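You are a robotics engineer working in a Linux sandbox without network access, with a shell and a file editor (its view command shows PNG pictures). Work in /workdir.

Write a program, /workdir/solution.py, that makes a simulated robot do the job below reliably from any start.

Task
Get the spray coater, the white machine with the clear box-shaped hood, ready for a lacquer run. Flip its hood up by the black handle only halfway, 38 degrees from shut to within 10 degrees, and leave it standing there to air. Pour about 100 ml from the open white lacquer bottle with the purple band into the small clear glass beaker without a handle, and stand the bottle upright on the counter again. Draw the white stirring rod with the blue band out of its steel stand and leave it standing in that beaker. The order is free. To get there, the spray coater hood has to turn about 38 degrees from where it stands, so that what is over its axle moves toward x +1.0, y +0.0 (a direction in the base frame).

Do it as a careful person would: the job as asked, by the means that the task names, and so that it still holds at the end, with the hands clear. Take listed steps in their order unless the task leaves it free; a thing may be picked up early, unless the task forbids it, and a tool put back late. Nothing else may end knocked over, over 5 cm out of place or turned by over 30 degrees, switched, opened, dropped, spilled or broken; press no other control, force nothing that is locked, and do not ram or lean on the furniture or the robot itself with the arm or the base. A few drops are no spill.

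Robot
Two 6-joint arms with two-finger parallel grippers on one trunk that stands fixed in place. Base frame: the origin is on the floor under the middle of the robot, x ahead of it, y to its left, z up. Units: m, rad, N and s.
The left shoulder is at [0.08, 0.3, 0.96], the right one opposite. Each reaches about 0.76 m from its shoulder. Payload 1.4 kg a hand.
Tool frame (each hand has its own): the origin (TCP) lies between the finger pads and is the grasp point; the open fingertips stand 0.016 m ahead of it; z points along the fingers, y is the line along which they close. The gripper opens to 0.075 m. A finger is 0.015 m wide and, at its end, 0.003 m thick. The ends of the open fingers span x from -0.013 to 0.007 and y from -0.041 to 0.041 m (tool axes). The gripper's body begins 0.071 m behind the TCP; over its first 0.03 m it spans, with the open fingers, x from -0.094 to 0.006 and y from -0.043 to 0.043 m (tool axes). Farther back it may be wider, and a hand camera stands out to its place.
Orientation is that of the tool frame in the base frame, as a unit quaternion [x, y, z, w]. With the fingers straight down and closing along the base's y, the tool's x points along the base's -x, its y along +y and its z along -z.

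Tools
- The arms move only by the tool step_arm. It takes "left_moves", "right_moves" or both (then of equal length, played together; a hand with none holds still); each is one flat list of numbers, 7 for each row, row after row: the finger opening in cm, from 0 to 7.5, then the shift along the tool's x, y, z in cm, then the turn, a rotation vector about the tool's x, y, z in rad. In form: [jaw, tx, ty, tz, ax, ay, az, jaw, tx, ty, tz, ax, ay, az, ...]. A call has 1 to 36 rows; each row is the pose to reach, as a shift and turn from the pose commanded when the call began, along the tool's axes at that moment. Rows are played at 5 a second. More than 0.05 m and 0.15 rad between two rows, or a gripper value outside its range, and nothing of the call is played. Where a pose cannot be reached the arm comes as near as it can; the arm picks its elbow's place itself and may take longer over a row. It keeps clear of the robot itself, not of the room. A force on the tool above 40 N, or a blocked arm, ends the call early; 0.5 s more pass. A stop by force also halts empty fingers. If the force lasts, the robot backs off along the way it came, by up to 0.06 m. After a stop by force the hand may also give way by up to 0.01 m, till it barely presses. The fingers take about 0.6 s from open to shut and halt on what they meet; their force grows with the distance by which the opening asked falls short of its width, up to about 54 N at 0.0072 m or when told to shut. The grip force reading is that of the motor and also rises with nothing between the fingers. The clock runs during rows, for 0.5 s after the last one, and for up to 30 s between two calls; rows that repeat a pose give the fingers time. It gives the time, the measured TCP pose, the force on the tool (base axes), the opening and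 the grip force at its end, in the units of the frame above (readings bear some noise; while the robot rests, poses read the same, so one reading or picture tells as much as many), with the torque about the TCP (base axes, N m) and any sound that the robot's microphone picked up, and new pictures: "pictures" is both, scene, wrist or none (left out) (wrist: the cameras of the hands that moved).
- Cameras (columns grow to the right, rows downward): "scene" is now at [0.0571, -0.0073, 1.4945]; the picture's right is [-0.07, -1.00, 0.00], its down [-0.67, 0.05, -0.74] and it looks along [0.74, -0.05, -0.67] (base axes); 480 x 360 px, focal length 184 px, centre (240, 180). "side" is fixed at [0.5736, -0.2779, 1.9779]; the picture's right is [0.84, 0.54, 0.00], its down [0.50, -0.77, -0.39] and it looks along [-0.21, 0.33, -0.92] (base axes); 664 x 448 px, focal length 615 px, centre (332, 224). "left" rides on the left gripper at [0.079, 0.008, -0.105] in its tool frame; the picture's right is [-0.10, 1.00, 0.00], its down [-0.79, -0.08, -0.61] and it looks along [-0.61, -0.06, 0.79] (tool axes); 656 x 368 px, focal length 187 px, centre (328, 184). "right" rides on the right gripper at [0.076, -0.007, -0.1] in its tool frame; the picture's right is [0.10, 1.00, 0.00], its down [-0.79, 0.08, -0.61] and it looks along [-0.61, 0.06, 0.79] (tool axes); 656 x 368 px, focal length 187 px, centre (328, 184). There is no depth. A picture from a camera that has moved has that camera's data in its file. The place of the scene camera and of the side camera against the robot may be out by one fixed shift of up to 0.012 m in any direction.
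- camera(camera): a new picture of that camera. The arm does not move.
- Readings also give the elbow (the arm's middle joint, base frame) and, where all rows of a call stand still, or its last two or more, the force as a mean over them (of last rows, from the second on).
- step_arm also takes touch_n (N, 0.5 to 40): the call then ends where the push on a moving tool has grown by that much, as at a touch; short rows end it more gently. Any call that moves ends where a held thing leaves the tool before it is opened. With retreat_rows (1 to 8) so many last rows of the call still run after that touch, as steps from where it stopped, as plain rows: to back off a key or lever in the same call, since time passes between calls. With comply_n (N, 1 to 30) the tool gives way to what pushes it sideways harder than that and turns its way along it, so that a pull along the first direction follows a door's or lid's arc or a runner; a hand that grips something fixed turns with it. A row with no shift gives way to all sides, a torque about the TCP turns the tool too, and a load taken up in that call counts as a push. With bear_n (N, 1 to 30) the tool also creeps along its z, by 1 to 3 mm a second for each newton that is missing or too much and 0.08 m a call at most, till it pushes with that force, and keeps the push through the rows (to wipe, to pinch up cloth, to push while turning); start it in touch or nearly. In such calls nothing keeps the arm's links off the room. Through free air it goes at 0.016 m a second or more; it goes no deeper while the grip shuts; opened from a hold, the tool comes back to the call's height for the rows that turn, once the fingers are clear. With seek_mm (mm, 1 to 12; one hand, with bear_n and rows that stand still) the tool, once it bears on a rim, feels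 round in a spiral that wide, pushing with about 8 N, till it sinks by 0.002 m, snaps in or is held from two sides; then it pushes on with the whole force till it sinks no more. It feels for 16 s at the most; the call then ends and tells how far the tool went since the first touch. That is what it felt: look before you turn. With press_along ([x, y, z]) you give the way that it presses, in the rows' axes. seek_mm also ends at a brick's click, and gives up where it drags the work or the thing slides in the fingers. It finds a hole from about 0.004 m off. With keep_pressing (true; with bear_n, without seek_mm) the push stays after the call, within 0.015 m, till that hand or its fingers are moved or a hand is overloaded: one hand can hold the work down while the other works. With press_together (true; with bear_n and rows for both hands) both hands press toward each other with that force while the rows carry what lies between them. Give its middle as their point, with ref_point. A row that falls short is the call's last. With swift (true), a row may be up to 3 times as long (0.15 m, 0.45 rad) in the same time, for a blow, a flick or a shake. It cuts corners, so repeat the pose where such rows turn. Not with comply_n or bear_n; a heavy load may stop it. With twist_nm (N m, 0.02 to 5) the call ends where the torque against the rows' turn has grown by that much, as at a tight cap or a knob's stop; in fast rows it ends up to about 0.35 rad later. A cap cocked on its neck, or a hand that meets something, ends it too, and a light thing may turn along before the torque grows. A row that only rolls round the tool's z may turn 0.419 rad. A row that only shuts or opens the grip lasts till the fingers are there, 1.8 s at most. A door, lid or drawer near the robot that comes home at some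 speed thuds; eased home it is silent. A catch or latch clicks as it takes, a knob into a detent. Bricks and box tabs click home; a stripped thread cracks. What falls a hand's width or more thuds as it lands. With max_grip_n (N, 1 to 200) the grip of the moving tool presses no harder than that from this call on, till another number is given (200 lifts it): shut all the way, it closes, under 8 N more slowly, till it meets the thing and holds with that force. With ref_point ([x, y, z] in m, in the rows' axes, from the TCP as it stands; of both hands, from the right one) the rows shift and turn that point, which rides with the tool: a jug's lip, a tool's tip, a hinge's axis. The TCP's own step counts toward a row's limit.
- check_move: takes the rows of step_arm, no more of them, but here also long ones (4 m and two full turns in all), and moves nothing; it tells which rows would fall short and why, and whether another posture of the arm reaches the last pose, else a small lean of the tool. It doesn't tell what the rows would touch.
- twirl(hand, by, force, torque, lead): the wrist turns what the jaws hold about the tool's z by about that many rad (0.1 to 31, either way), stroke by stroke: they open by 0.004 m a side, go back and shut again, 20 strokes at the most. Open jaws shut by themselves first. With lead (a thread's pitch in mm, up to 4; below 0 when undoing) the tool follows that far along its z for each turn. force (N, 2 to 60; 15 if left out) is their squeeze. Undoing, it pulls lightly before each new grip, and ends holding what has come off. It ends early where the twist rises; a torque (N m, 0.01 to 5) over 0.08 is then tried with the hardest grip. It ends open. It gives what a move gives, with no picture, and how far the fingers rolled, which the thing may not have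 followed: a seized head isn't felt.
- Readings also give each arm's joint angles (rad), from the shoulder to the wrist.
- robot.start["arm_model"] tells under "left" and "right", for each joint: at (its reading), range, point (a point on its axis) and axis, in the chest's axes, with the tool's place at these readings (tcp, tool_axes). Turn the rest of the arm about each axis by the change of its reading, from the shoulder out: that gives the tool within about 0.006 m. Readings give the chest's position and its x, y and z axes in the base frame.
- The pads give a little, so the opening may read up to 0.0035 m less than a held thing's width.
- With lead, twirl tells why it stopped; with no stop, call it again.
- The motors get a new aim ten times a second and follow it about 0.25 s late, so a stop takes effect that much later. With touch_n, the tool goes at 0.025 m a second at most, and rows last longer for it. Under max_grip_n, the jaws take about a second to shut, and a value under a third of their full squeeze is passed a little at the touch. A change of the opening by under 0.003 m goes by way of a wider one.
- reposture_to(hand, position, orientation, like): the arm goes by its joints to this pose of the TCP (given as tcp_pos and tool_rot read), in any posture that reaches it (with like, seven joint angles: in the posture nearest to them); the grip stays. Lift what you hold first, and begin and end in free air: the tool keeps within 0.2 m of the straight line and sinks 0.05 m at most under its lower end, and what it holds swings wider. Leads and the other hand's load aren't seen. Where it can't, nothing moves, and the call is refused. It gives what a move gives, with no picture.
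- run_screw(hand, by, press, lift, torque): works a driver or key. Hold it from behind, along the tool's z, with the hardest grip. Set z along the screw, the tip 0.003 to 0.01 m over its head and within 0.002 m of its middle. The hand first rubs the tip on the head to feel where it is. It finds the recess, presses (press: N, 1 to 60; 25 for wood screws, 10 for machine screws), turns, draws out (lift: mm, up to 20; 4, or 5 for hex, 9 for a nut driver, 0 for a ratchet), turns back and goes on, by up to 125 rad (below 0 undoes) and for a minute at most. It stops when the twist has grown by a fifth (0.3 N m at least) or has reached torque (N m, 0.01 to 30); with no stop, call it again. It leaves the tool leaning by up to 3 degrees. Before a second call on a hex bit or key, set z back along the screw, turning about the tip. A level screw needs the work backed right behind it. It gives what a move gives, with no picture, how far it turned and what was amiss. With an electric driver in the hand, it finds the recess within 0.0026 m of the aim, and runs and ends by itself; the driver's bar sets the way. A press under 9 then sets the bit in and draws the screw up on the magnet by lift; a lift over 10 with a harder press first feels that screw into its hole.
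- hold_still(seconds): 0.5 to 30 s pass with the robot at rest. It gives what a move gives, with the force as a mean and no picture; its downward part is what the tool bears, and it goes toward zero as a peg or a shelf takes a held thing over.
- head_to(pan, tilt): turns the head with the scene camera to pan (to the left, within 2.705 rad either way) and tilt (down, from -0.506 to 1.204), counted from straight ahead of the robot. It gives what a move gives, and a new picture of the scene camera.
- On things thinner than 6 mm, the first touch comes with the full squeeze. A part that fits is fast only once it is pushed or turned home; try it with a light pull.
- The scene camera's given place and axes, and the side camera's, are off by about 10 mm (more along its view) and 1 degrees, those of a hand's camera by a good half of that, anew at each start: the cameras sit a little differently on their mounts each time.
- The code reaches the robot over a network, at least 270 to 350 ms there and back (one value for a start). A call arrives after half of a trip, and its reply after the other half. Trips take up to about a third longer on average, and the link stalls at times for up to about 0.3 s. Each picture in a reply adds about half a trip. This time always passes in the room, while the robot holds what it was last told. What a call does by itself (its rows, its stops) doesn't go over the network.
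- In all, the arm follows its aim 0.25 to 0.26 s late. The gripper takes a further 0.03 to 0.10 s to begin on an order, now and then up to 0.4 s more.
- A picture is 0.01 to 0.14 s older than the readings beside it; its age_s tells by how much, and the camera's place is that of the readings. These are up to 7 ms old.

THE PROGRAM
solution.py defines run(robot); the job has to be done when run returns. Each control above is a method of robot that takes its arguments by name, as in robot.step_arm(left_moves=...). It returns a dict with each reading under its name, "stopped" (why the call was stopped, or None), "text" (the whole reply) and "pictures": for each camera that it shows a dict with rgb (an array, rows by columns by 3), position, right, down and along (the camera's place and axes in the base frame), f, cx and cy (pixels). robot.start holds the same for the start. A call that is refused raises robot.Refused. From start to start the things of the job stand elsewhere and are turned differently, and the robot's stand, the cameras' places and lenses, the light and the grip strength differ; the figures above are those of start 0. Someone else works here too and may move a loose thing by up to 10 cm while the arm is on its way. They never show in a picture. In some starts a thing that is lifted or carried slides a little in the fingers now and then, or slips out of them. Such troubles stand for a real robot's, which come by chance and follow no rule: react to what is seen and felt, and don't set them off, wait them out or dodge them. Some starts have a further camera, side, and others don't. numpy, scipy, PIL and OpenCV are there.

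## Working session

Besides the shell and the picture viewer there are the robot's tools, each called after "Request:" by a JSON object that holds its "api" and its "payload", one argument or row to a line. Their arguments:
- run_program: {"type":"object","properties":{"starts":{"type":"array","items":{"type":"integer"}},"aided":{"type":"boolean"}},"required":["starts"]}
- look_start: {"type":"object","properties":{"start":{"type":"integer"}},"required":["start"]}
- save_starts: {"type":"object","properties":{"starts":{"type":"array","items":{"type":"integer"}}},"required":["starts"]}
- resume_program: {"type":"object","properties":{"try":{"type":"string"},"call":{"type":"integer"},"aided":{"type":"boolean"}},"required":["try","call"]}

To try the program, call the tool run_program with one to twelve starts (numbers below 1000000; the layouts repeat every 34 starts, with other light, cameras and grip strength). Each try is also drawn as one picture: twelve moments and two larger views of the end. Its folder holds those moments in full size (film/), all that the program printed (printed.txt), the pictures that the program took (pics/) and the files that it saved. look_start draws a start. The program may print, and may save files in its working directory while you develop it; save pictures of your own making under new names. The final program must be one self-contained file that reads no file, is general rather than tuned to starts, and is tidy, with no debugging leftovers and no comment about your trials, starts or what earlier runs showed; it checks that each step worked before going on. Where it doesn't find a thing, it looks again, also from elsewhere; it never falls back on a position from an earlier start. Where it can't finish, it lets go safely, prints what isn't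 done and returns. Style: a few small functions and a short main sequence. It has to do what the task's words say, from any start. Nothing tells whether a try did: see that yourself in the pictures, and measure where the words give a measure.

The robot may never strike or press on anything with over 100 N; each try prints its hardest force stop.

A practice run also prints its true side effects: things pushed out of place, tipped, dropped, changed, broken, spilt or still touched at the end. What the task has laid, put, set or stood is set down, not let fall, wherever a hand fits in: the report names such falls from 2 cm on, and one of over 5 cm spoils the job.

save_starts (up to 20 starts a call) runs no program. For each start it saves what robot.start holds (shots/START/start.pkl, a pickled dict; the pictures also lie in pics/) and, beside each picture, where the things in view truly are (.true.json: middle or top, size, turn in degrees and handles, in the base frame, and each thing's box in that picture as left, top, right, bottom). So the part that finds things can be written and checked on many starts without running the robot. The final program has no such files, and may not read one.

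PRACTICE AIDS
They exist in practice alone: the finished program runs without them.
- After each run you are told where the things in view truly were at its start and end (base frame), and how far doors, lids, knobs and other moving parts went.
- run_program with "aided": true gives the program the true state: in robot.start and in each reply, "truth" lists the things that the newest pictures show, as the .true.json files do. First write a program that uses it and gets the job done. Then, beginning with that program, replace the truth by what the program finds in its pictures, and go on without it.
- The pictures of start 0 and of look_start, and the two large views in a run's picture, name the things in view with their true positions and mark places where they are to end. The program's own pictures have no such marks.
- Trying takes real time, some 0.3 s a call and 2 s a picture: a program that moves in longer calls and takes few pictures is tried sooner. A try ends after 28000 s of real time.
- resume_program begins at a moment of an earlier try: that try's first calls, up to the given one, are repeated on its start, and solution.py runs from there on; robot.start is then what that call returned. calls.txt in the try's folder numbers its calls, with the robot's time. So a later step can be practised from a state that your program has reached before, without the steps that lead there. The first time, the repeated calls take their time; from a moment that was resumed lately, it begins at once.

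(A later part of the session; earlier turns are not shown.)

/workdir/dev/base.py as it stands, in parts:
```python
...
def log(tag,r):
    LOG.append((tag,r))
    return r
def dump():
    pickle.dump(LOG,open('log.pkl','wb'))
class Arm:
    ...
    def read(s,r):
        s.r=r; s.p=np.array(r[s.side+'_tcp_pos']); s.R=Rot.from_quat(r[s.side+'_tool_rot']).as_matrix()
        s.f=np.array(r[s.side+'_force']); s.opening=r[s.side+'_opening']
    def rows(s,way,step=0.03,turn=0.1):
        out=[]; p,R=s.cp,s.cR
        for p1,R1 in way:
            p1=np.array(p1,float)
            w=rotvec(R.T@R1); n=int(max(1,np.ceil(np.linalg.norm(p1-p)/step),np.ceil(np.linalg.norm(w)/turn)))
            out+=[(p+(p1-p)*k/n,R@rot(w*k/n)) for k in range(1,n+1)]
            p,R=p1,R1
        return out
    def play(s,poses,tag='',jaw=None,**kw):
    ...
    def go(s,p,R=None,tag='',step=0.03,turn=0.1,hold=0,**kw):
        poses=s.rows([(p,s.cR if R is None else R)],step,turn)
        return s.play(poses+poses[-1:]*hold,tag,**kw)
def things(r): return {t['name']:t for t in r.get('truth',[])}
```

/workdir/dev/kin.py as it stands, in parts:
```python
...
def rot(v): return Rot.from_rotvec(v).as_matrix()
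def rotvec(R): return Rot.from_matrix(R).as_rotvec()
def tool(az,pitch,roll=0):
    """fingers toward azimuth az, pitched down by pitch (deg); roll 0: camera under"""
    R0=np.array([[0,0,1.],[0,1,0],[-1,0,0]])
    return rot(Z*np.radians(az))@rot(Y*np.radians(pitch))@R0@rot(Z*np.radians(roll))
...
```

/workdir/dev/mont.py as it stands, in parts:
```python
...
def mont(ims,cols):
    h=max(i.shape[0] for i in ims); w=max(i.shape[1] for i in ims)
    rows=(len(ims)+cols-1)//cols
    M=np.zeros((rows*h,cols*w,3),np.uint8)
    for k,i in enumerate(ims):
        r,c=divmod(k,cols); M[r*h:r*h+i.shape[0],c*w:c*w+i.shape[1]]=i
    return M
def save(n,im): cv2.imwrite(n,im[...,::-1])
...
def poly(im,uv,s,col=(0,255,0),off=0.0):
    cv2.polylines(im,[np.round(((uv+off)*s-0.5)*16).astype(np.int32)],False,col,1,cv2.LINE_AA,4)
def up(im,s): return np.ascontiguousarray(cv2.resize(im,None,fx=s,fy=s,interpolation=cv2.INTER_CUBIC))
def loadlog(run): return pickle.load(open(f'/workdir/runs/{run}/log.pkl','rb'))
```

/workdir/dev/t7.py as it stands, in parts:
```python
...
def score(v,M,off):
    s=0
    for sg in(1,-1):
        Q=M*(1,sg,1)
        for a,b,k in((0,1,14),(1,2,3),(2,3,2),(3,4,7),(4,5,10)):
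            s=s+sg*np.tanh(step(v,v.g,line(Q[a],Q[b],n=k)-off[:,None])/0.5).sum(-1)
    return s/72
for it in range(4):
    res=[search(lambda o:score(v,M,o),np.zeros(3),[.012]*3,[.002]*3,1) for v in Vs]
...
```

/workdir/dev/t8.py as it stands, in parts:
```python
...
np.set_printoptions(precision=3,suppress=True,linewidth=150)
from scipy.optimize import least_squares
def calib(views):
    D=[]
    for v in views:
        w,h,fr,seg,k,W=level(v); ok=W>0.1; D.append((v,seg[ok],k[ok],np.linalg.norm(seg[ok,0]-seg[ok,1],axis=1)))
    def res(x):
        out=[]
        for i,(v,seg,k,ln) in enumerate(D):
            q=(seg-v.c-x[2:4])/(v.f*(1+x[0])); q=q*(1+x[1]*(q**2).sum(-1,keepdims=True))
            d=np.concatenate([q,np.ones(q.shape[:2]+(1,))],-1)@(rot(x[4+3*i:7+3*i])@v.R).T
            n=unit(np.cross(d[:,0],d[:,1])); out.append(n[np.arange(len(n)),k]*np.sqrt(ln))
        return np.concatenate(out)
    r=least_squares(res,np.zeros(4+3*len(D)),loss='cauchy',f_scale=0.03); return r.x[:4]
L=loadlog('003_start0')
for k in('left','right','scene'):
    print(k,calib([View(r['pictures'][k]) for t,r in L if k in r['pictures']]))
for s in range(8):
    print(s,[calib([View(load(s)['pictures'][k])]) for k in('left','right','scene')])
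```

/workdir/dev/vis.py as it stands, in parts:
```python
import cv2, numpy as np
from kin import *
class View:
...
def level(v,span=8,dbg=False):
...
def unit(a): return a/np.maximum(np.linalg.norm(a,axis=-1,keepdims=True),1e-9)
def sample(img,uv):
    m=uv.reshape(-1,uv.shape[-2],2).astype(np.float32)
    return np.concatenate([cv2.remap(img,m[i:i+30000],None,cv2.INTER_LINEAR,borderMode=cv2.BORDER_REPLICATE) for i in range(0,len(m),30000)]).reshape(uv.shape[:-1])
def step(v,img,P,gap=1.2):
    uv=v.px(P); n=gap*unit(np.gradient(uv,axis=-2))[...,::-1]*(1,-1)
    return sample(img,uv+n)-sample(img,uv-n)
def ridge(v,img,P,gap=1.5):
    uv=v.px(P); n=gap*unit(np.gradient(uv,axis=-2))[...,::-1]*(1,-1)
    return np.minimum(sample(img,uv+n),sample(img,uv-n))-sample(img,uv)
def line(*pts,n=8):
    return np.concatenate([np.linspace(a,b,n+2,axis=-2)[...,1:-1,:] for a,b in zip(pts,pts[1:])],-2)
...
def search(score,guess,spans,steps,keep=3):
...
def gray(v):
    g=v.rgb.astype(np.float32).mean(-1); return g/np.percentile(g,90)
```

```bash
cd /workdir/dev; python3 - <<'E'
src=open('t7.py').read()
head=src[:src.index('for it in range(4)')]
open('t9.py','w').write(head+'''
from scipy.optimize import least_squares
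M=np.array([[-0.0431,0.0375,-0.0322],[-0.0072,0.0375,0.0185],[0.0046,0.0375,0.0152],[0.0072,0.0383,0.0121],[0.0009,0.0465,-0.0051],[-0.0084,0.0666,-0.0303]])
off=np.array([search(lambda o:score(v,M,o),np.zeros(3),[.014]*3,[.002]*3,1)[1] for v in Vs])
SEG=((0,1,14),(1,2,3),(2,3,2),(3,4,7),(4,5,10))
# measure sub-pixel edge points
E=[]
for v,o in zip(Vs,off):
    e=[]
    for sg in(1,-1):
        for a,b,k in SEG:
            uv=v.px(line(M[a]*(1,sg,1),M[b]*(1,sg,1),n=k)-o); n=sg*unit(np.gradient(uv,axis=0))[:,::-1]*(1,-1)
            t=np.arange(-3,3.01,.25); pr=sample(v.g,uv[:,None]+t[:,None]*n[:,None]); d=np.diff(pr,axis=1); d=np.maximum(d-0.4*d.max(1,keepdims=True),0)
            s=(d*(t[1:]-.125)).sum(1)/(d.sum(1)+1e-9); e.append(v.ray(uv+s[:,None]*n))
    E.append(e)
def mk(x):
    Q=M+x[:18].reshape(6,3)*1e-3; Q[:3,1]=.0375; return Q
def res(x):
    Q=mk(x); O=x[18:].reshape(-1,6); out=[x[:18]*0.05,O[:,:3].ravel()*0.1,O[:,3:].ravel()*0.3/0.4]
    for v,e,o in zip(Vs,E,O):
        i=0; R=rot(np.radians(o[3:]))
        for sg in(1,-1):
            for a,b,k in SEG:
                n=unit(np.cross(Q[a]*(1,sg,1)-v.p-o[:3]*1e-3,Q[b]*(1,sg,1)-v.p-o[:3]*1e-3)); out.append(e[i]@R.T@n*v.f); i+=1
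    return np.concatenate(out)
from scipy.sparse import lil_matrix
x0=np.r_[np.zeros(18),np.c_[off*1e3,0*off].ravel()]; N=len(res(x0)); n=len(Vs)
Sp=lil_matrix((N,len(x0))); Sp[:,:18]=1
for i in range(n):
    Sp[18+3*i:21+3*i,18+6*i:24+6*i]=1; Sp[18+3*n+3*i:21+3*n+3*i,18+6*i:24+6*i]=1; Sp[18+6*n+72*i:18+6*n+72*(i+1),18+6*i:24+6*i]=1
r=least_squares(res,x0,jac_sparsity=Sp,loss='soft_l1',f_scale=.3,max_nfev=40)
O=r.x[18:].reshape(-1,6)
print(repr(mk(r.x)),O.mean(0),O.std(0),np.abs(O).max(0),np.median(np.abs(r.fun[18+6*n:])),np.median(np.abs(res(x0)[18+6*n:])))
print('in cam',np.std([o[:3]@v.R for o,v in zip(O,Vs)],0), np.sort(np.linalg.norm(O[:,:3],axis=1))[::8])
''')
E
time python3 t9.py
```

```text
[ 0.079   0.0079 -0.1049] [0.0005 0.0006 0.0002] [[-0.0979  0.9952 -0.0003]
 [-0.787  -0.0776 -0.612 ]
 [-0.6091 -0.0596  0.7908]]
[ 0.0792 -0.0077 -0.1042] [0.001  0.0007 0.0009] [[ 0.0978  0.9952  0.0002]
 [-0.7871  0.0774 -0.612 ]
 [-0.6091  0.0597  0.7909]]
[[-0.047   0.0375 -0.0311]
 [-0.0063  0.0375  0.0192]
 [ 0.0034  0.0375  0.0182]
 [ 0.0051  0.0387  0.0152]
 [-0.0012  0.0462 -0.0029]
 [-0.0105  0.0648 -0.0293]]
array([[-0.0424,  0.0375, -0.0327],
       [-0.0088,  0.0375,  0.0163],
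       [ 0.0032,  0.0375,  0.0162],
       [ 0.004 ,  0.04  ,  0.0164],
       [ 0.0069,  0.0431, -0.0144],
       [ 0.008 ,  0.0507, -0.0357]]) [-0.2712 -0.6808 -0.3336  0.0339 -0.0199  0.0247] [4.6044 3.5134 5.5966 0.4952 0.4043 0.3445] [14.2266 10.4551 14.2596  1.2296  1.2745  1.025 ] 0.08813211035898078 0.3355221620071522
in cam [3.4454 2.514  6.833 ] [ 1.0437  2.3901  3.4833  4.6667  5.2696  6.2366  7.8459  8.7792 10.5506 11.9137]
real	0m40.204s
user	0m39.871s
sys	0m0.151s
```

```bash
cd /workdir/dev; cat > per.py <<'E'
FINGER=np.array([(-0.0424,0.0375,-0.0327),(-0.0088,0.0375,0.0163),(0.0032,0.0375,0.0162),(0.004,0.040,0.0164),(0.0069,0.0431,-0.0144),(0.008,0.0507,-0.0357)])
def calib_mount(r,side):
    v=View(r['pictures'][side]); p=np.array(r[side+'_tcp_pos']); R=Rot.from_quat(r[side+'_tool_rot']).as_matrix()
    v.p=R.T@(v.p-p); v.R=R.T@v.R; g=gray(v)
    def score(o):
        return sum(sg*np.tanh(step(v,g,line(a*(1,sg,1),b*(1,sg,1),n=k)-o[:,None])/0.5).sum(-1) for sg in(1,-1) for a,b,k in zip(FINGER,FINGER[1:],(14,3,2,9,8)))/72
    s,o=search(score,np.zeros(3),[.02]*3,[.002]*3,2)
    return v.p+o,v.R,s
def purple(v):
    I=v.rgb.astype(np.float32); I=I/np.percentile(I.reshape(-1,3),85,axis=0).astype(np.float32)
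    return (0.4*I[...,0]+0.6*I[...,2]-I[...,1]).astype(np.float32)
def facing(v,c,a):
    d=v.p-c; d=d-(d*a).sum(-1,keepdims=True)*a; dist=np.linalg.norm(d,axis=-1,keepdims=True); u=d/dist
    return u,np.cross(a,u),dist
def arc(v,c,a,h,r,t):
    """points on the ring at height h; t=-1..1 runs between the two silhouette edges"""
    u,w,dist=facing(v,c,a); ph=(np.arccos(np.minimum(r/dist,1))*np.asarray(t))[...,None]
    return (c+np.asarray(a)*0)[:,None]+np.asarray(h)[...,None]*np.broadcast_to(a,c.shape)[:,None]+np.asarray(r)[...,None]*(np.cos(ph)*u[:,None]+np.sin(ph)*w[:,None])
RB=0.0353
def bottle_strokes(v,c,a=Z):
    t=np.linspace(-.85,.85,16); n=np.ones(6)
    P=[arc(v,c,a,0.101,RB,t),arc(v,c,a,0.116,RB,-t)]+[arc(v,c,a,np.linspace(.104,.113,4)[::sg],RB,sg*np.ones(4)) for sg in(1,-1)]
    G=[arc(v,c,a,np.linspace(.01,.13,12),RB,sg*np.ones(12)) for sg in(1,-1)]+[arc(v,c,a,np.linspace(.142,.164,4),np.linspace(.0322,.0162,4),sg*np.ones(4)) for sg in(1,-1)]
    return P,G,arc(v,c,a,0.171,0.0155,np.linspace(-1,1,8))
def bottle_score(v,c,a=Z):
    if not hasattr(v,'g'): v.g=gray(v)
    if not hasattr(v,'pu'): v.pu=purple(v)
    P,G,N=bottle_strokes(v,c,a)
    s1=np.concatenate([np.tanh(step(v,v.pu,p,1.5)/0.15) for p in P],-1).mean(-1)
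    s2=np.concatenate([np.tanh(-step(v,v.g,p)/0.5) for p in P[:2]],-1).mean(-1)
    s3=np.concatenate([np.tanh(np.abs(step(v,v.g,p))/0.25) for p in G],-1).mean(-1)
    s4=np.tanh(ridge(v,v.g,N)/0.3).mean(-1)
    return (s1+s2+s3+0.4*s4)/3.4
def hand_view(r,side,mount):
    v=View(r['pictures'][side]); p=np.array(r[side+'_tcp_pos']); R=Rot.from_quat(r[side+'_tool_rot']).as_matrix()
    v.R=R@mount[1]; v.Q=rot(level(v)[0]); v.p=p+v.Q@R@mount[0]; v.tcp=p; v.tR=v.Q@R
    return v
E
cat > t10.py <<'E'
from mont import *; from vis import *; import time
exec(open('per.py').read())
np.set_printoptions(precision=2,suppress=True,linewidth=150)
L=loadlog('003_start0'); M={h:calib_mount(L[0][1],h) for h in('left','right')}; print([(m[0]*1000,m[2]) for m in M.values()])
ims=[]
for tag,r in L[1:]:
    for k in r['pictures']:
        if k=='scene': v=View(r['pictures'][k]); level(v)
        else: v=hand_view(r,k,M[k])
        t=time.time(); b=np.array((0.433,-0.146,.9)); s,c=search(lambda c:bottle_score(v,c),b,[.03,.03,.02],[.003]*3)
        print(tag,k,round(s,2),(b-c)*1000,round(time.time()-t,2))
        im=up(v.rgb,3); P,G,N=bottle_strokes(v,c[None])
        for p in P+G+[N]: poly(im,v.px(p[0]),3,off=.5)
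        u=(v.px(c+.1*Z)*3).astype(int); ims.append(im[max(0,u[1]-250):u[1]+250,max(0,u[0]-140):u[0]+140][::-1,::-1])
save('/tmp/a.png',mont(ims,7))
E
python3 t10.py
```

```text
[(array([  79.53,    8.91, -102.48]), np.float32(0.6648732)), (array([  81.33,  -11.6 , -116.85]), np.float32(0.7631039))]
park left 0.48 [-12.9   36.12   6.36] 0.24
park right 0.76 [-12.36  -7.5    0.  ] 0.33
head scene 0.54 [  7.11  -0.18 -14.97] 0.22
bot far scene 0.55 [  6.21   0.   -14.64] 0.23
bot far right 0.73 [-8.64 -4.32  3.  ] 0.24
bot mid right 0.76 [-12.36  -4.68  -0.93] 0.25
bot near right 0.63 [-14.07  -5.07  -3.57] 0.25
bot up right 0.76 [-8.85 -4.14  2.25] 0.21
rod far scene 0.56 [  4.86  -0.93 -15.36] 0.23
rod far left 0.59 [-12.9    6.3   10.11] 0.23
rod near left 0.51 [-16.5   10.11  12.  ] 0.2
bk far left 0.58 [-15.57  -0.36   8.25] 0.2
bk near left 0.55 [-11.79  -4.17   8.43] 0.2
bk roll scene 0.55 [  6.18   0.75 -13.68] 0.2
bk roll left 0.5 [-20.07   4.5    9.18] 0.2
h roll scene 0.54 [  5.61  -0.18 -14.61] 0.17
h roll left 0.34 [-20.25  29.04  28.47] 0.17
```

View /tmp/a.png

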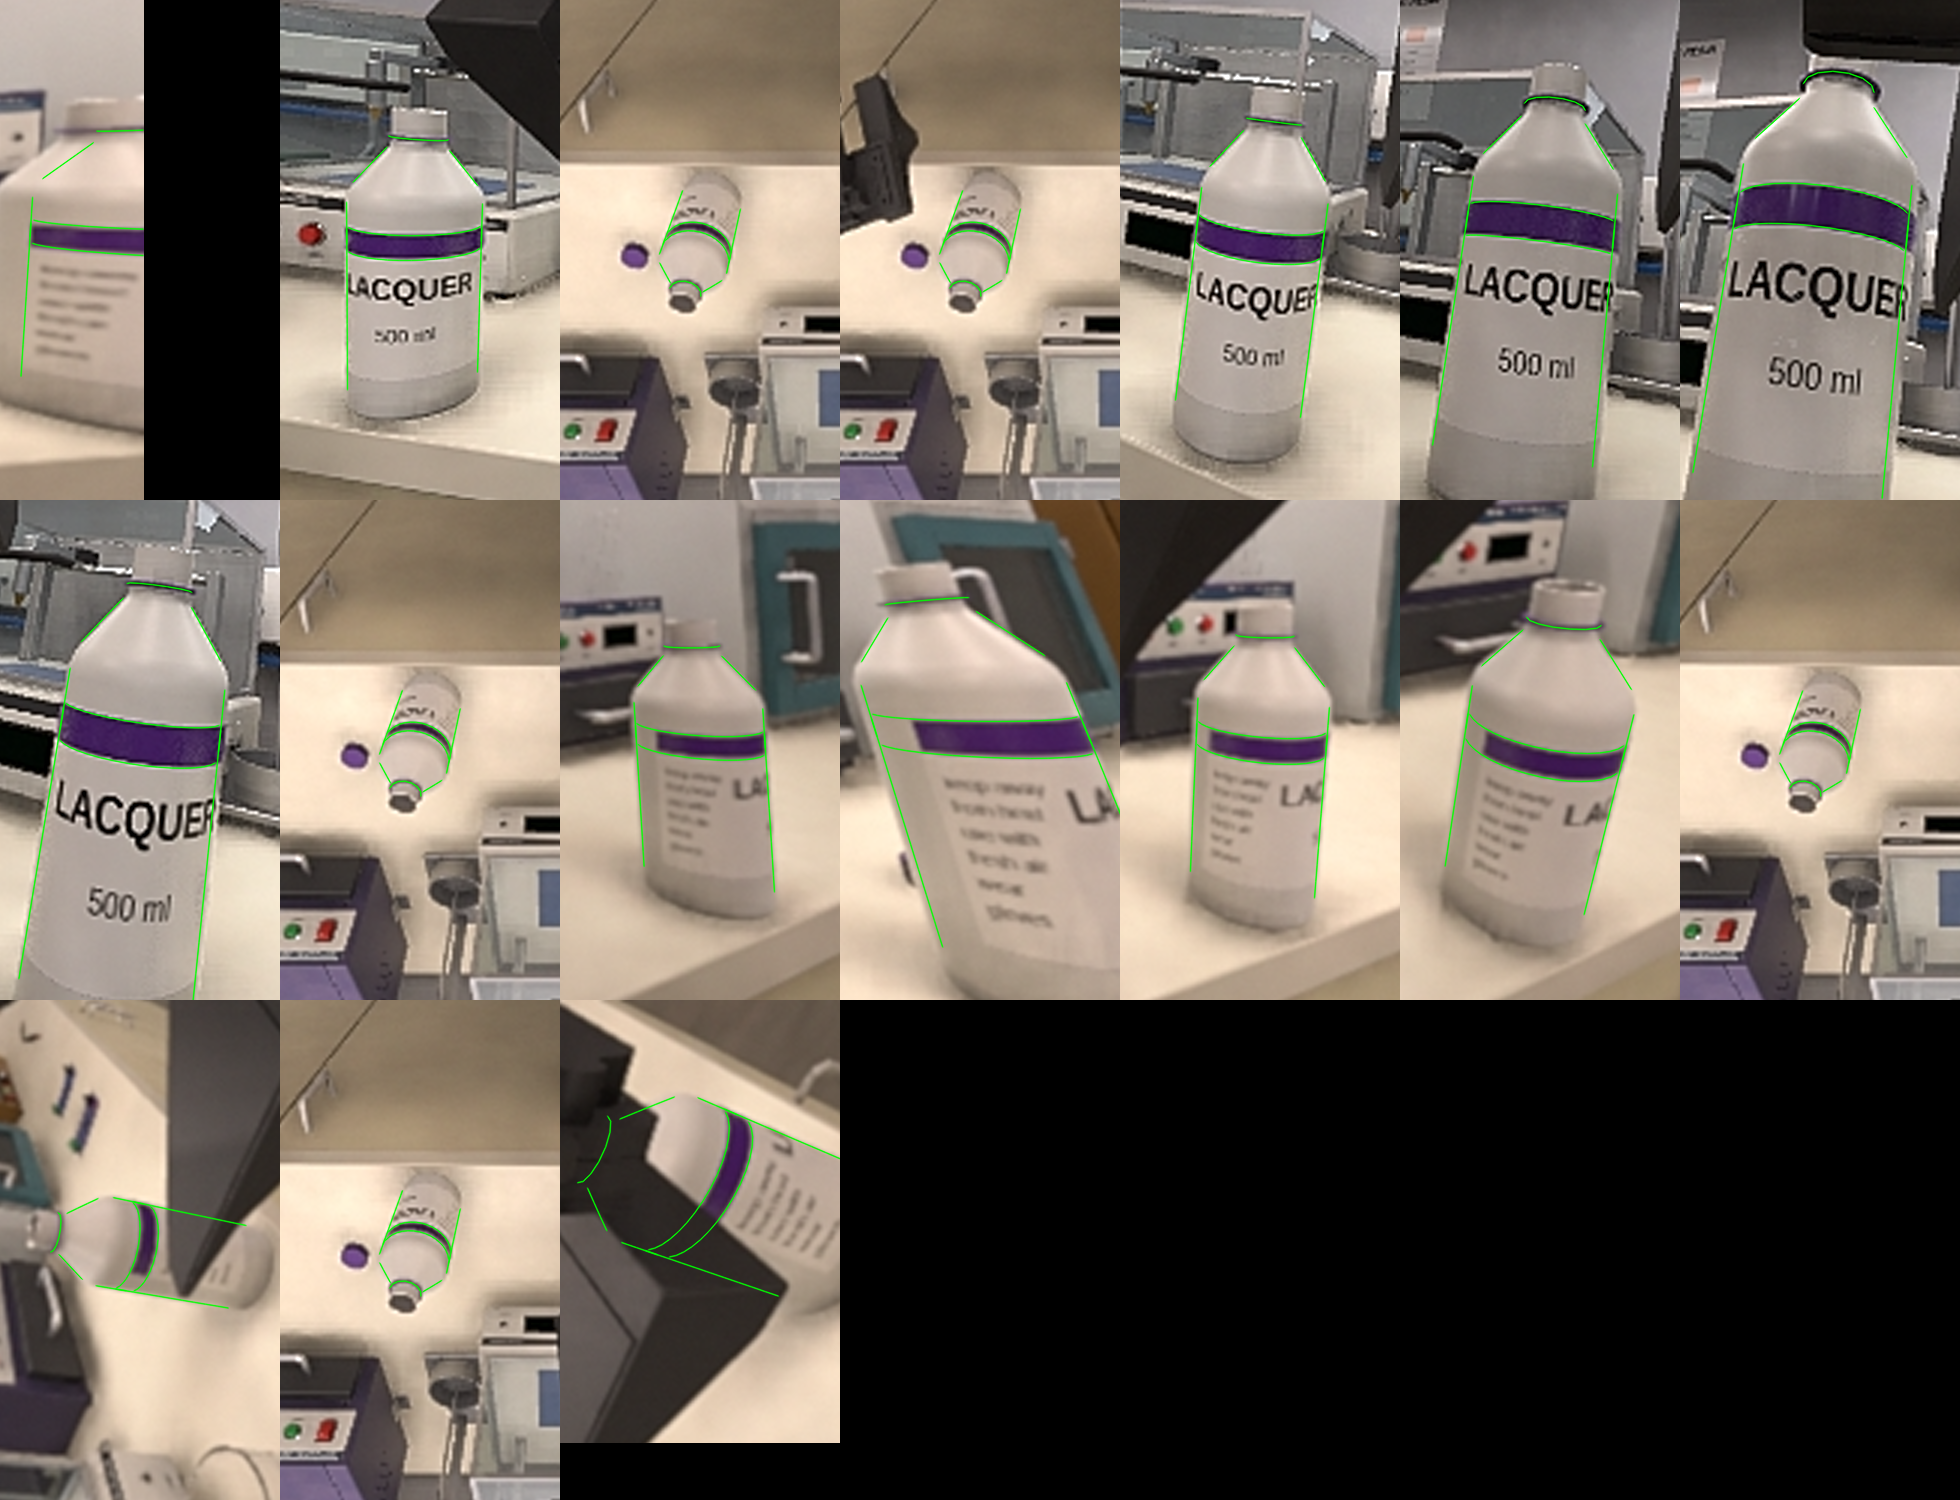

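```bash
cd /workdir/dev; sed -i 's/^from kin import \*$/from kin import * #DEV/' vis.py; cat > mk.sh <<'E'
#!/bin/bash
cd /workdir/dev; cat kin.py vis.py per.py base.py "$@" | grep -v '#DEV' > ../solution.py
E
cat > e2.py <<'E'
def hdir(az): return np.array([np.cos(np.radians(az)),np.sin(np.radians(az)),0])
def run(robot):
    log('start',robot.start)
    T=things(robot.start)
    bot=np.r_[T['lacquer bottle']['centre'][:2],.9]; bk=np.r_[T['lab beaker']['centre'][:2],.9]
    L,R=Arm(robot,'left'),Arm(robot,'right')
    M={h:calib_mount(robot.start,h) for h in('left','right')}
    for a,sg in((L,1),(R,-1)):
        a.play(a.rows([((0.26,a.p[1],1.0),tool(0,85)),((0.25,sg*0.40,1.08),tool(0,45))]),'park',pictures='wrist')
    robot.head_to(pan=0,tilt=0.8)
    L.go((0.31,0.19,1.04),tool(-32,40),'watch',pictures='wrist')
    az=10; u=hdir(az); G=tool(az,20); Q=np.eye(3); c=bot.copy()
    R.go(c+0.12*Z-0.13*u,tool(az,30),'bot far',pictures='wrist')
    for back,dz in((0.09,0.01),(0.055,0),(0.04,0),(0.04,0),(0.02,0),(-0.004,0)):
        v=hand_view(R.r,'right',M['right']); s,c=search(lambda c:bottle_score(v,c),c,[.024,.024,.018],[.003]*3)
        print('bottle',s,c,'in tool',1000*v.tR.T@(c+0.08*Z-v.tcp),'Q',np.degrees(rotvec(v.Q)))
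        if back==0.055: delta=bot-c
        tgt=c+(0.08+dz)*Z-back*u
        R.go(tgt+(R.cp-R.p)*(back<0.05)*np.abs(np.cross(Z,u)),v.Q.T@G,'appr',step=0.01,pictures='wrist')
    v=hand_view(R.r,'right',M['right']); s,c=search(lambda c:bottle_score(v,c),c,[.012]*3,[.003]*3)
    print('bottle',s,c,'in tool',1000*v.tR.T@(c+0.08*Z-v.tcp))
    R.go(R.cp,tag='close',jaw=0,hold=2,pictures='wrist')
    R.go(R.cp+0.06*Z,tag='lift',step=0.015,pictures='both')
    v=hand_view(R.r,'right',M['right']); s,c=search(lambda c:bottle_score(v,c),c+0.05*Z,[.015]*3,[.003]*3)
    print('bottle',s,c,'in tool',1000*v.tR.T@(c+0.08*Z-v.tcp),'Q',np.degrees(rotvec(v.Q)))
    d=hdir(90); lip=R.R.T@v.Q.T@(c+0.188*Z+0.0135*d-v.tcp); Q=v.Q
    def pose(th,up):
        Rt=rot(np.cross(Z,d)*np.radians(th))@tool(0,20)
        return bk-delta-0.012*d+(0.095+up)*Z-Rt@lip,Q.T@Rt
    R.go(*pose(0,0.16),'carry',step=0.02)
    R.go(*pose(30,0.12),'t30',step=0.015)
    R.go(*pose(45,0.085),'t45',step=0.015,pictures='both')
    for th in range(54,100,3):
        R.go(*pose(th,np.interp(th,[45,60,70,90],[.085,.055,.045,.04])),f't{th}',step=0.01,turn=0.04,hold=4,pictures='both')
        log(f't{th}',robot.camera(camera='left')); log(f't{th}',robot.camera(camera='side'))
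        if th==54: print(R.r['text']); print(R.r['truth'])
    R.go(*pose(45,0.085),'t45',step=0.02,pictures='both')
    R.go(*pose(0,0.16),'t0',step=0.02,pictures='both')
    print(things(R.r)['lab beaker'],things(R.r)['lacquer bottle'])
    dump()
E
./mk.sh e2.py
```

```text
(no output)
```

Request:
{"api": "run_program", "payload": {
  "starts": [0],
  "aided": true
}}

```text
start 0: the program ran to its end; ended at 99 s after 66 calls; force stops 0; side effects: spilled 365 ml or g; lacquer spare is still touched; something was spilt; picture: runs/004_start0/film.png
truly, at the start (base frame, m): spray coater hood middle [0.727, 0.07, 1.112], turned to -0.0 degrees (shut 0.0, open 75.0); lacquer bottle middle [0.433, -0.146, 0.994], turned -60.0 degrees; lab beaker middle [0.476, 0.059, 0.947], turned -90.0 degrees; wash counter top [0.5, -0.1, 0.9], turned -90.0 degrees; stirring rod middle [0.445, 0.174, 1.008], turned -180.0 degrees; stirring rod stand middle [0.445, 0.174, 0.937], turned -180.0 degrees; lid middle [0.52, -0.26, 0.908], turned -180.0 degrees; potting mould middle [0.5, 0.482, 0.925], turned -90.0 degrees; spray coater power switch middle [0.603, 0.202, 0.946], turned to -7.0 degrees (shut -7.0, open 7.0); spray coater start button middle [0.604, 0.154, 0.946], slid to -0.0 (shut 0.0, open 0.003); spray coater stop button middle [0.604, 0.104, 0.946], slid to -0.0 (shut 0.0, open 0.003); measuring jug middle [0.5, 0.642, 0.972], turned -90.0 degrees; wash cupboard second door middle [0.41, 0.365, 0.493], turned to 0.0 degrees (shut 0.0, open 95.0); vacuum chamber pump switch middle [0.633, 0.552, 0.943], turned to -7.0 degrees (shut -7.0, open 7.0); wash cupboard third door middle [0.41, -0.125, 0.493], turned to 0.0 degrees (shut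 0.0, open 95.0); vacuum chamber power switch middle [0.633, 0.596, 0.943], turned to -7.0 degrees (shut -7.0, open 7.0)
truly, at the end (base frame, m): spray coater hood middle [0.727, 0.07, 1.112], turned to -0.0 degrees (shut 0.0, open 75.0); lacquer bottle middle [0.48, 0.036, 1.028], turned -71.0 degrees; lab beaker middle [0.486, 0.108, 0.947], turned -81.0 degrees; wash counter top [0.5, -0.1, 0.9], turned -90.0 degrees; stirring rod middle [0.445, 0.174, 1.008], turned -180.0 degrees; spray coater stop button middle [0.604, 0.104, 0.946], slid to -0.0 (shut 0.0, open 0.003); stirring rod stand middle [0.445, 0.174, 0.937], turned -180.0 degrees; spray coater start button middle [0.604, 0.154, 0.946], slid to -0.0 (shut 0.0, open 0.003); spray coater power switch middle [0.603, 0.202, 0.946], turned to -7.0 degrees (shut -7.0, open 7.0); lid middle [0.52, -0.26, 0.908], turned -180.0 degrees; spray coater nozzle middle [0.779, 0.14, 1.121], slid to 0.0 (shut 0.0, open 0.14); potting mould middle [0.5, 0.482, 0.925], turned -90.0 degrees; spray coater dip tube middle [0.8, -0.15, 1.122], slid to 0.21 (shut 0.0, open 0.21); ultraviolet curing box power switch middle [0.713, -0.311, 1.048], turned to -7.0 degrees (shut -7.0, open 7.0); vacuum chamber vent valve middle [0.744, 0.365, 1.035], turned to 0.0 degrees (shut 0.0, open 90.0)
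truly, parts that move: spray coater hood turns from 0 (shut) to 75 (open) degrees: -0 at the start, -0 to -0 on the way, -0 at the end; spray coater power switch turns from -7 (shut) to 7 (open) degrees: -7 at the start, -7 to -7 on the way, -7 at the end; spray coater start button slides from 0 (shut) to 3 (open) mm: -0 at the start, -0 to -0 on the way, -0 at the end; spray coater stop button slides from 0 (shut) to 3 (open) mm: -0 at the start, -0 to -0 on the way, -0 at the end; wash cupboard second door turns from 0 (shut) to 95 (open) degrees: 0 at the start, 0 to 0 on the way, 0 at the end; vacuum chamber pump switch turns from -7 (shut) to 7 (open) degrees: -7 at the start, -7 to -7 on the way, -7 at the end; wash cupboard third door turns from 0 (shut) to 95 (open) degrees: 0 at the start, 0 to 0 on the way, 0 at the end; vacuum chamber power switch turns from -7 (shut) to 7 (open) degrees: -7 at the start, -7 to -7 on the way, -7 at the end
.0597   2.7682 -18.5855] rerr=[-1.   3.4  2.2] f=[-2.  -1.2 -4. ] op=0.0694 gf=54.3 
t63          r t=49.9 p=[ 0.4849 -0.0648  0.981 ] err=[ -2.5597   2.8998 -19.32  ] rerr=[-0.5  3.4  1.8] f=[-1.1 -0.5 -3.1] op=0.0694 gf=53.5 
t66          r t=53.3 p=[ 0.4864 -0.0663  0.9845] err=[ -1.0597   3.8118 -18.9892] rerr=[-0.7  3.1  2.2] f=[-0.4 -0.2 -2.7] op=0.0694 gf=54.0 
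t69          r t=56.8 p=[ 0.4859 -0.0687  0.9881] err=[ -1.5597   3.4976 -18.6761] rerr=[-0.9  3.   2.1] f=[ 0.5  0.9 -3.3] op=0.0694 gf=53.8 
t72          r t=60.2 p=[ 0.4872 -0.0704  0.9944] err=[ -0.2597   3.5515 -17.2636] rerr=[-0.8  2.7  2. ] f=[-0.1 -0.4 -3.4] op=0.0694 gf=54.2 
t75          r t=63.6 p=[ 0.487  -0.0725  0.9993] err=[ -0.4597   2.8688 -18.0842] rerr=[-1.2  2.8  1.8] f=[ 0.4  1.1 -3.4] op=0.0694 gf=54.2 
t78          r t=67.1 p=[ 0.4879 -0.0738  1.0058] err=[  0.4403   2.6454 -17.37  ] rerr=[-1.2  2.6  1.8] f=[ 0.2  0.1 -3.5] op=0.0694 gf=53.6 
t81          r t=70.5 p=[ 0.488  -0.0749  1.014 ] err=[  0.5403   2.2786 -15.0033] rerr=[-1.1  2.3  1.2] f=[ 0.3  0.1 -1.9] op=0.0694 gf=53.9 
t84          r t=74.0 p=[ 0.4881 -0.0757  1.021 ] err=[  0.6403   1.8661 -13.8659] rerr=[-1.   2.   1.1] f=[ 0.4  1.  -3. ] op=0.0693 gf=54.0 
t87          r t=77.4 p=[ 0.488  -0.0761  1.0297] err=[  0.5403   1.5071 -11.0397] rerr=[-1.3  2.   0.9] f=[ 0.7 -0.6 -2. ] op=0.0693 gf=54.2 
t90          r t=80.8 p=[ 0.4885 -0.0766  1.0383] err=[ 1.0403  0.7013 -8.3066] rerr=[-0.9  1.7  0.5] f=[-0.3 -1.  -1.6] op=0.0693 gf=52.9 
t93          r t=84.3 p=[ 0.4887 -0.0764  1.0475] err=[ 1.2403  0.2497 -5.6984] rerr=[-0.5  1.1  0.6] f=[ 0.5  1.1 -0.9] op=0.0692 gf=52.6 
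t96          r t=87.8 p=[ 0.4886 -0.0765  1.0537] err=[ 1.1403 -0.846  -6.047 ] rerr=[-0.7  1.3  0.2] f=[-0.2 -1.3 -1. ] op=0.0692 gf=52.8 
t99          r t=91.2 p=[ 0.4887 -0.0758  1.0613] err=[ 1.2403 -1.4831 -4.9346] rerr=[-0.6  1.1 -0. ] f=[ 0.1 -0.3 -0.4] op=0.0692 gf=52.5 
t45          r t=95.5 p=[ 0.4874 -0.0449  0.9881] err=[ -0.0597   1.9083 -11.5968] rerr=[-1.3  1.2  0.2] f=[ 2.9  5.7 -1.4] op=0.0692 gf=53.0 
t0           r t=98.3 p=[0.4851 0.0349 1.0104] err=[ -2.3597  -4.8434 -20.8687] rerr=[-2.6  2.2  0.1] f=[ 2.5  1.7 -2.4] op=0.0692 gf=52.2 
{'name': 'lab beaker', 'centre': [0.486, 0.108, 0.947], 'size': [0.075, 0.071, 0.095], 'yaw': -81.0, 'tilt': 0, 'foot_top_z': [0.9, 0.995]} {'name': 'lacquer bottle', 'centre': [0.48, 0.036, 1.028], 'size': [0.072, 0.072, 0.188], 'yaw': -71.0, 'tilt': 3, 'foot_top_z': [0.931, 1.124]}
```

```bash
cd /workdir/runs/004_start0; cut -c1-210 printed.txt | head -60; ls pics | grep png | tr '\n' ' '
```

```text
park         l t=3.2 p=[0.2491 0.4012 1.0793] err=[-0.9  1.2 -0.7] rerr=[0.  0.2 0.5] f=[ 1.  -2.8 -2.9] op=0.075 gf=0.0 
park         r t=6.6 p=[ 0.2495 -0.3994  1.0778] err=[-0.5  0.6 -2.2] rerr=[ 0.4  0.5 -0.2] f=[1.2 0.7 1. ] op=0.075 gf=0.2 
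watch        l t=10.8 p=[0.3093 0.1915 1.044 ] err=[-0.7  1.5  4. ] rerr=[ 0.3 -0.2 -0.3] f=[0.2 2.4 2. ] op=0.075 gf=0.0 
bot far      r t=13.6 p=[ 0.3038 -0.1691  1.0216] err=[-1.175  -0.5257  1.6   ] rerr=[-0.1  0.   0.1] f=[-0.3 -0.7  1.7] op=0.075 gf=0.0 
bottle 0.729502 [ 0.4441 -0.1437  0.8985] in tool [-30.2646   2.2882 145.79  ] Q [-2.0978 -1.9057  0.0122]
appr         r t=16.4 p=[ 0.3542 -0.1578  0.9911] err=[-1.2373  1.5783  2.6   ] rerr=[ 0.1  0.1 -0.2] f=[-2.8  1.2  2.5] op=0.075 gf=0.0 
bottle 0.66210055 [ 0.4479 -0.1441  0.9025] in tool [-24.883   -2.1837  91.7283] Q [-2.0777 -1.6221 -0.1762]
appr         r t=18.6 p=[ 0.3902 -0.1543  0.9781] err=[-3.5156 -0.6394 -4.36  ] rerr=[-0.2  0.7 -0.1] f=[-4.2 -1.  -1.4] op=0.075 gf=0.0 
bottle 0.5056523 [ 0.4377 -0.1469  0.8993] in tool [-18.0522  -0.7258  44.5694] Q [-2.1628 -1.6226 -0.3231]
appr         r t=20.2 p=[ 0.3953 -0.154   0.9746] err=[-3.6282 -0.7537 -4.65  ] rerr=[-0.3  0.7 -0.5] f=[-2.6 -0.6 -0.1] op=0.075 gf=0.0 
bottle 0.48965707 [ 0.4407 -0.1467  0.9009] in tool [-22.184   -0.5528  40.7709] Q [-2.2005 -1.663  -0.1031]
appr         r t=21.8 p=[ 0.3986 -0.153   0.9766] err=[-3.3477 -0.0463 -4.33  ] rerr=[-0.3  0.6 -0.1] f=[-3.7 -0.6 -1.3] op=0.075 gf=0.1 
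bottle 0.4633092 [ 0.4362 -0.1467  0.8993] in tool [-15.96    -0.2061  34.7576] Q [-2.1551 -1.6123 -0.2742]
appr         r t=23.5 p=[ 0.4132 -0.1509  0.9743] err=[-3.9252 -0.7227 -4.95  ] rerr=[-0.2  0.8 -0.2] f=[-3.2 -1.  -0.8] op=0.075 gf=0.1 
bottle 0.345881 [ 0.4368 -0.1471  0.8989] in tool [-12.7324  -0.2869  20.7471] Q [-2.2411 -1.8009 -0.3558]
appr         r t=25.5 p=[ 0.4382 -0.1459  0.9748] err=[-3.2308 -0.1663 -4.09  ] rerr=[-0.3  0.5 -0.3] f=[-4.2 -2.2 -1.4] op=0.075 gf=0.0 
bottle 0.22866471 [ 0.4361 -0.1473  0.8982] in tool [-2.3331 -1.0503 -3.3584]
close        r t=27.6 p=[ 0.4386 -0.1462  0.9749] err=[-2.8308 -0.4663 -3.99  ] rerr=[-0.1  0.6  0.1] f=[-2.4 -1.7  0.5] op=0.0694 gf=54.2 
lift         r t=29.6 p=[ 0.4269 -0.1518  0.9986] err=[-14.5308  -6.0663 -40.29  ] rerr=[-3.2  6.9  0.4] f=[ 0.7  0.9 -8. ] op=0.0694 gf=54.7 
bottle 0.11306632 [ 0.4447 -0.1477  0.9347] in tool [-22.7554   0.132    8.6016] Q [-2.6467 -1.3407  0.0664]
carry        r t=33.1 p=[0.4784 0.0321 1.0015] err=[ -9.0597  -7.6434 -29.7687] rerr=[-3.7  4.4  1.4] f=[-4.7 -8.  -6.9] op=0.0694 gf=53.5 
t30          r t=35.2 p=[ 0.4803 -0.0209  0.986 ] err=[ -7.1597   1.2268 -26.7484] rerr=[-2.   4.7  1.9] f=[-2.3 -1.8 -3.2] op=0.0694 gf=54.4 
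t45          r t=36.7 p=[ 0.482  -0.0428  0.9801] err=[ -5.4597   4.0083 -19.5968] rerr=[-0.9  3.9  2. ] f=[-0.3  1.  -0.2] op=0.0694 gf=54.6 
t54          r t=39.5 p=[ 0.483  -0.0554  0.9789] err=[ -4.4597   3.1772 -18.7863] rerr=[-0.8  3.7  2.3] f=[-0.5  1.2 -1.9] op=0.0694 gf=53.8 
t: 39.5
left_tcp_pos: [0.3091, 0.1905, 1.0426]
left_tool_rot: [0.253, 0.871, -0.115, 0.406]
left_force: [-0.4, 1.9, 0.4]
left_mean force: [-0.33, 1.09, 0.61]
left_moment: [0.04, 0.0, -0.09]
left_opening: 0.075
left_finger_force: 0.2
left_joint angles: [0.333, -0.595, 0.0, 2.194, 0.684, 1.4, -0.154]
left_elbow: [-0.0616, 0.3411, 1.1797]
right_tcp_pos: [0.483, -0.0554, 0.9789]
right_tool_rot: [-0.282, 0.753, -0.339, 0.489]
right_force: [-0.5, 1.2, -1.9]
right_mean force: [-0.58, 1.1, -2.44]
right_moment: [0.06, 0.05, 0.07]
right_opening: 0.0694
right_finger_force: 53.8
right_joint angles: [0.838, 0.452, 0.0, 1.791, -0.091, 2.58, -0.459]
right_elbow: [0.1539, -0.2021, 1.1986]
right joints allow a turn about the tool's z of: [2.618, -1.571]
chest position: [0.0, -0.0001, 0.96]
chest axes: [[1.0, 0.0, -0.0001], [0.0, 1.0, 0.0], [0.0001, 0.0, 1.0]]
head pan, tilt: [0.002, 0.799]
[{'name': 'spray coater hood', 'centre': [0.727, 0.07, 1.112], 'handles': [[0.586, 0.07, 1.098]], 'moves': 'turns', 'axis': [0.0, 1.0, 0.0], 'pivot': [0.903, 0.07, 1.168], 'now': -0.0, 'shut_open': [0.0, 75.0]}
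t57          r t=42.9 p=[ 0.4845 -0.0586  0.9795] err=[ -2.9597   3.3245 -17.9022] rerr=[-0.5  3.3  2.1] f=[-0.3  1.  -2.9] op=0.0694 gf=54.2 
t60          r t=46.4 p=[ 0.4844 -0.0622  0.9787] err=[ -3.0597   2.7682 -18.5855] rerr=[-1.   3.4  2.2] f=[-2.  -1.2 -4. ] op=0.0694 gf=54.3 
t63          r t=49.9 p=[ 0.4849 -0.0648  0.981 ] err=[ -2.5597   2.8998 -19.32  ] rerr=[-0.5  3.4  1.8] f=[-1.1 -0.5 -3.1] op=0.0694 gf=53.5 
t66          r t=53.3 p=[ 0.4864 -0.0663  0.9845] err=[ -1.0597   3.8118 -18.9892] rerr=[-0.7  3.1  2.2] f=[-0.4 -0.2 -2.7] op=0.0694 gf=54.0 
t69          r t=56.8 p=[ 0.4859 -0.0687  0.9881] err=[ -1.5597   3.4976 -18.6761] rerr=[-0.9  3.   2.1] f=[ 0.5  0.9 -3.3] op=0.0694 gf=53.8 
t72          r t=60.2 p=[ 0.4872 -0.0704  0.9944] err=[ -0.2597   3.5515 -17.2636] rerr=[-0.8  2.7  2. ] f=[-0.1 -0.4 -3.4] op=0.0694 gf=54.2 
t75          r t=63.6 p=[ 0.487  -0.0725  0.9993] err=[ -0.4597   2.8688 -18.0842] rerr=[-1.2  2.8  1.8] f=[ 0.4  1.1 -3.4] op=0.0694 gf=54.2 
t78          r t=67.1 p=[ 0.4879 -0.0738  1.0058] err=[  0.4403   2.6454 -17.37  ] rerr=[-1.2  2.6  1.8] f=[ 0.2  0.1 -3.5] op=0.0694 gf=53.6 
t81          r t=70.5 p=[ 0.488  -0.0749  1.014 ] err=[  0.5403   2.2786 -15.0033] rerr=[-1.1  2.3  1.2] f=[ 0.3  0.1 -1.9] op=0.0694 gf=53.9 
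t84          r t=74.0 p=[ 0.4881 -0.0757  1.021 ] err=[  0.6403   1.8661 -13.8659] rerr=[-1.   2.   1.1] f=[ 0.4  1.  -3. ] op=0.0693 gf=54.0 
t87          r t=77.4 p=[ 0.488  -0.0761  1.0297] err=[  0.5403   1.5071 -11.0397] rerr=[-1.3  2.   0.9] f=[ 0.7 -0.6 -2. ] op=0.0693 gf=54.2 
t90          r t=80.8 p=[ 0.4885 -0.0766  1.0383] err=[ 1.0403  0.7013 -8.3066] rerr=[-0.9  1.7  0.5] f=[-0.3 -1.  -1.6] op=0.0693 gf=52.9 
000_left.png 000_right.png 000_scene.png 000_side.png 001_left.png 002_right.png 004_scene.png 005_left.png 006_right.png 008_right.png 009_right.png 010_right.png 012_right.png 013_right.png 014_right.png 016_right.png 017_right.png 017_scene.png 021_right.png 021_scene.png 022_right.png 022_scene.png 023_left.png 024_side.png 025_right.png 025_scene.png 026_left.png 027_side.png 028_right.png 028_scene.png 029_left.png 030_side.png 031_right.png 031_scene.png 032_left.png 033_side.png 034_right.png 034_scene.png 035_left.png 036_side.png 037_right.png 037_scene.png 038_left.png 039_side.png 040_right.png 040_scene.png 041_left.png 042_side.png 043_right.png 043_scene.png 044_left.png 045_side.png 046_right.png 046_scene.png 047_left.png 048_side.png 049_right.png 049_scene.png 050_left.png 051_side.png 052_right.png 052_scene.png 053_left.png 054_side.png 055_right.png 055_scene.png 056_left.png 057_side.png 058_right.png 058_scene.png 059_left.png 060_side.png 061_right.png 061_scene.png 062_left.png 063_side.png 064_right.png 064_scene.png 065_left.png 066_side.png 067_right.png 067_scene.png 068_left.png 069_side.png 070_right.png 070_scene.png 071_right.png 071_scene.png 
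```

```bash
cd /workdir/dev; python3 -c "
from mont import *
L=loadlog('004_start0')
ims=[]
def get(tag,k): return [r['pictures'][k]['rgb'] for t,r in L if t==tag and k in r['pictures']][-1]
for t in('lift','t63','t78','t90'):
    ims+=[get(t,'right')[::-1,::-1], get(t,'left')[::-1,::-1] if t!='lift' else get('close','right')[::-1,::-1], get(t,'side')[80:] if t!='lift' else get(t,'scene')]
save('/tmp/a.png',mont(ims,3))
"
```

```text
(no output)
```

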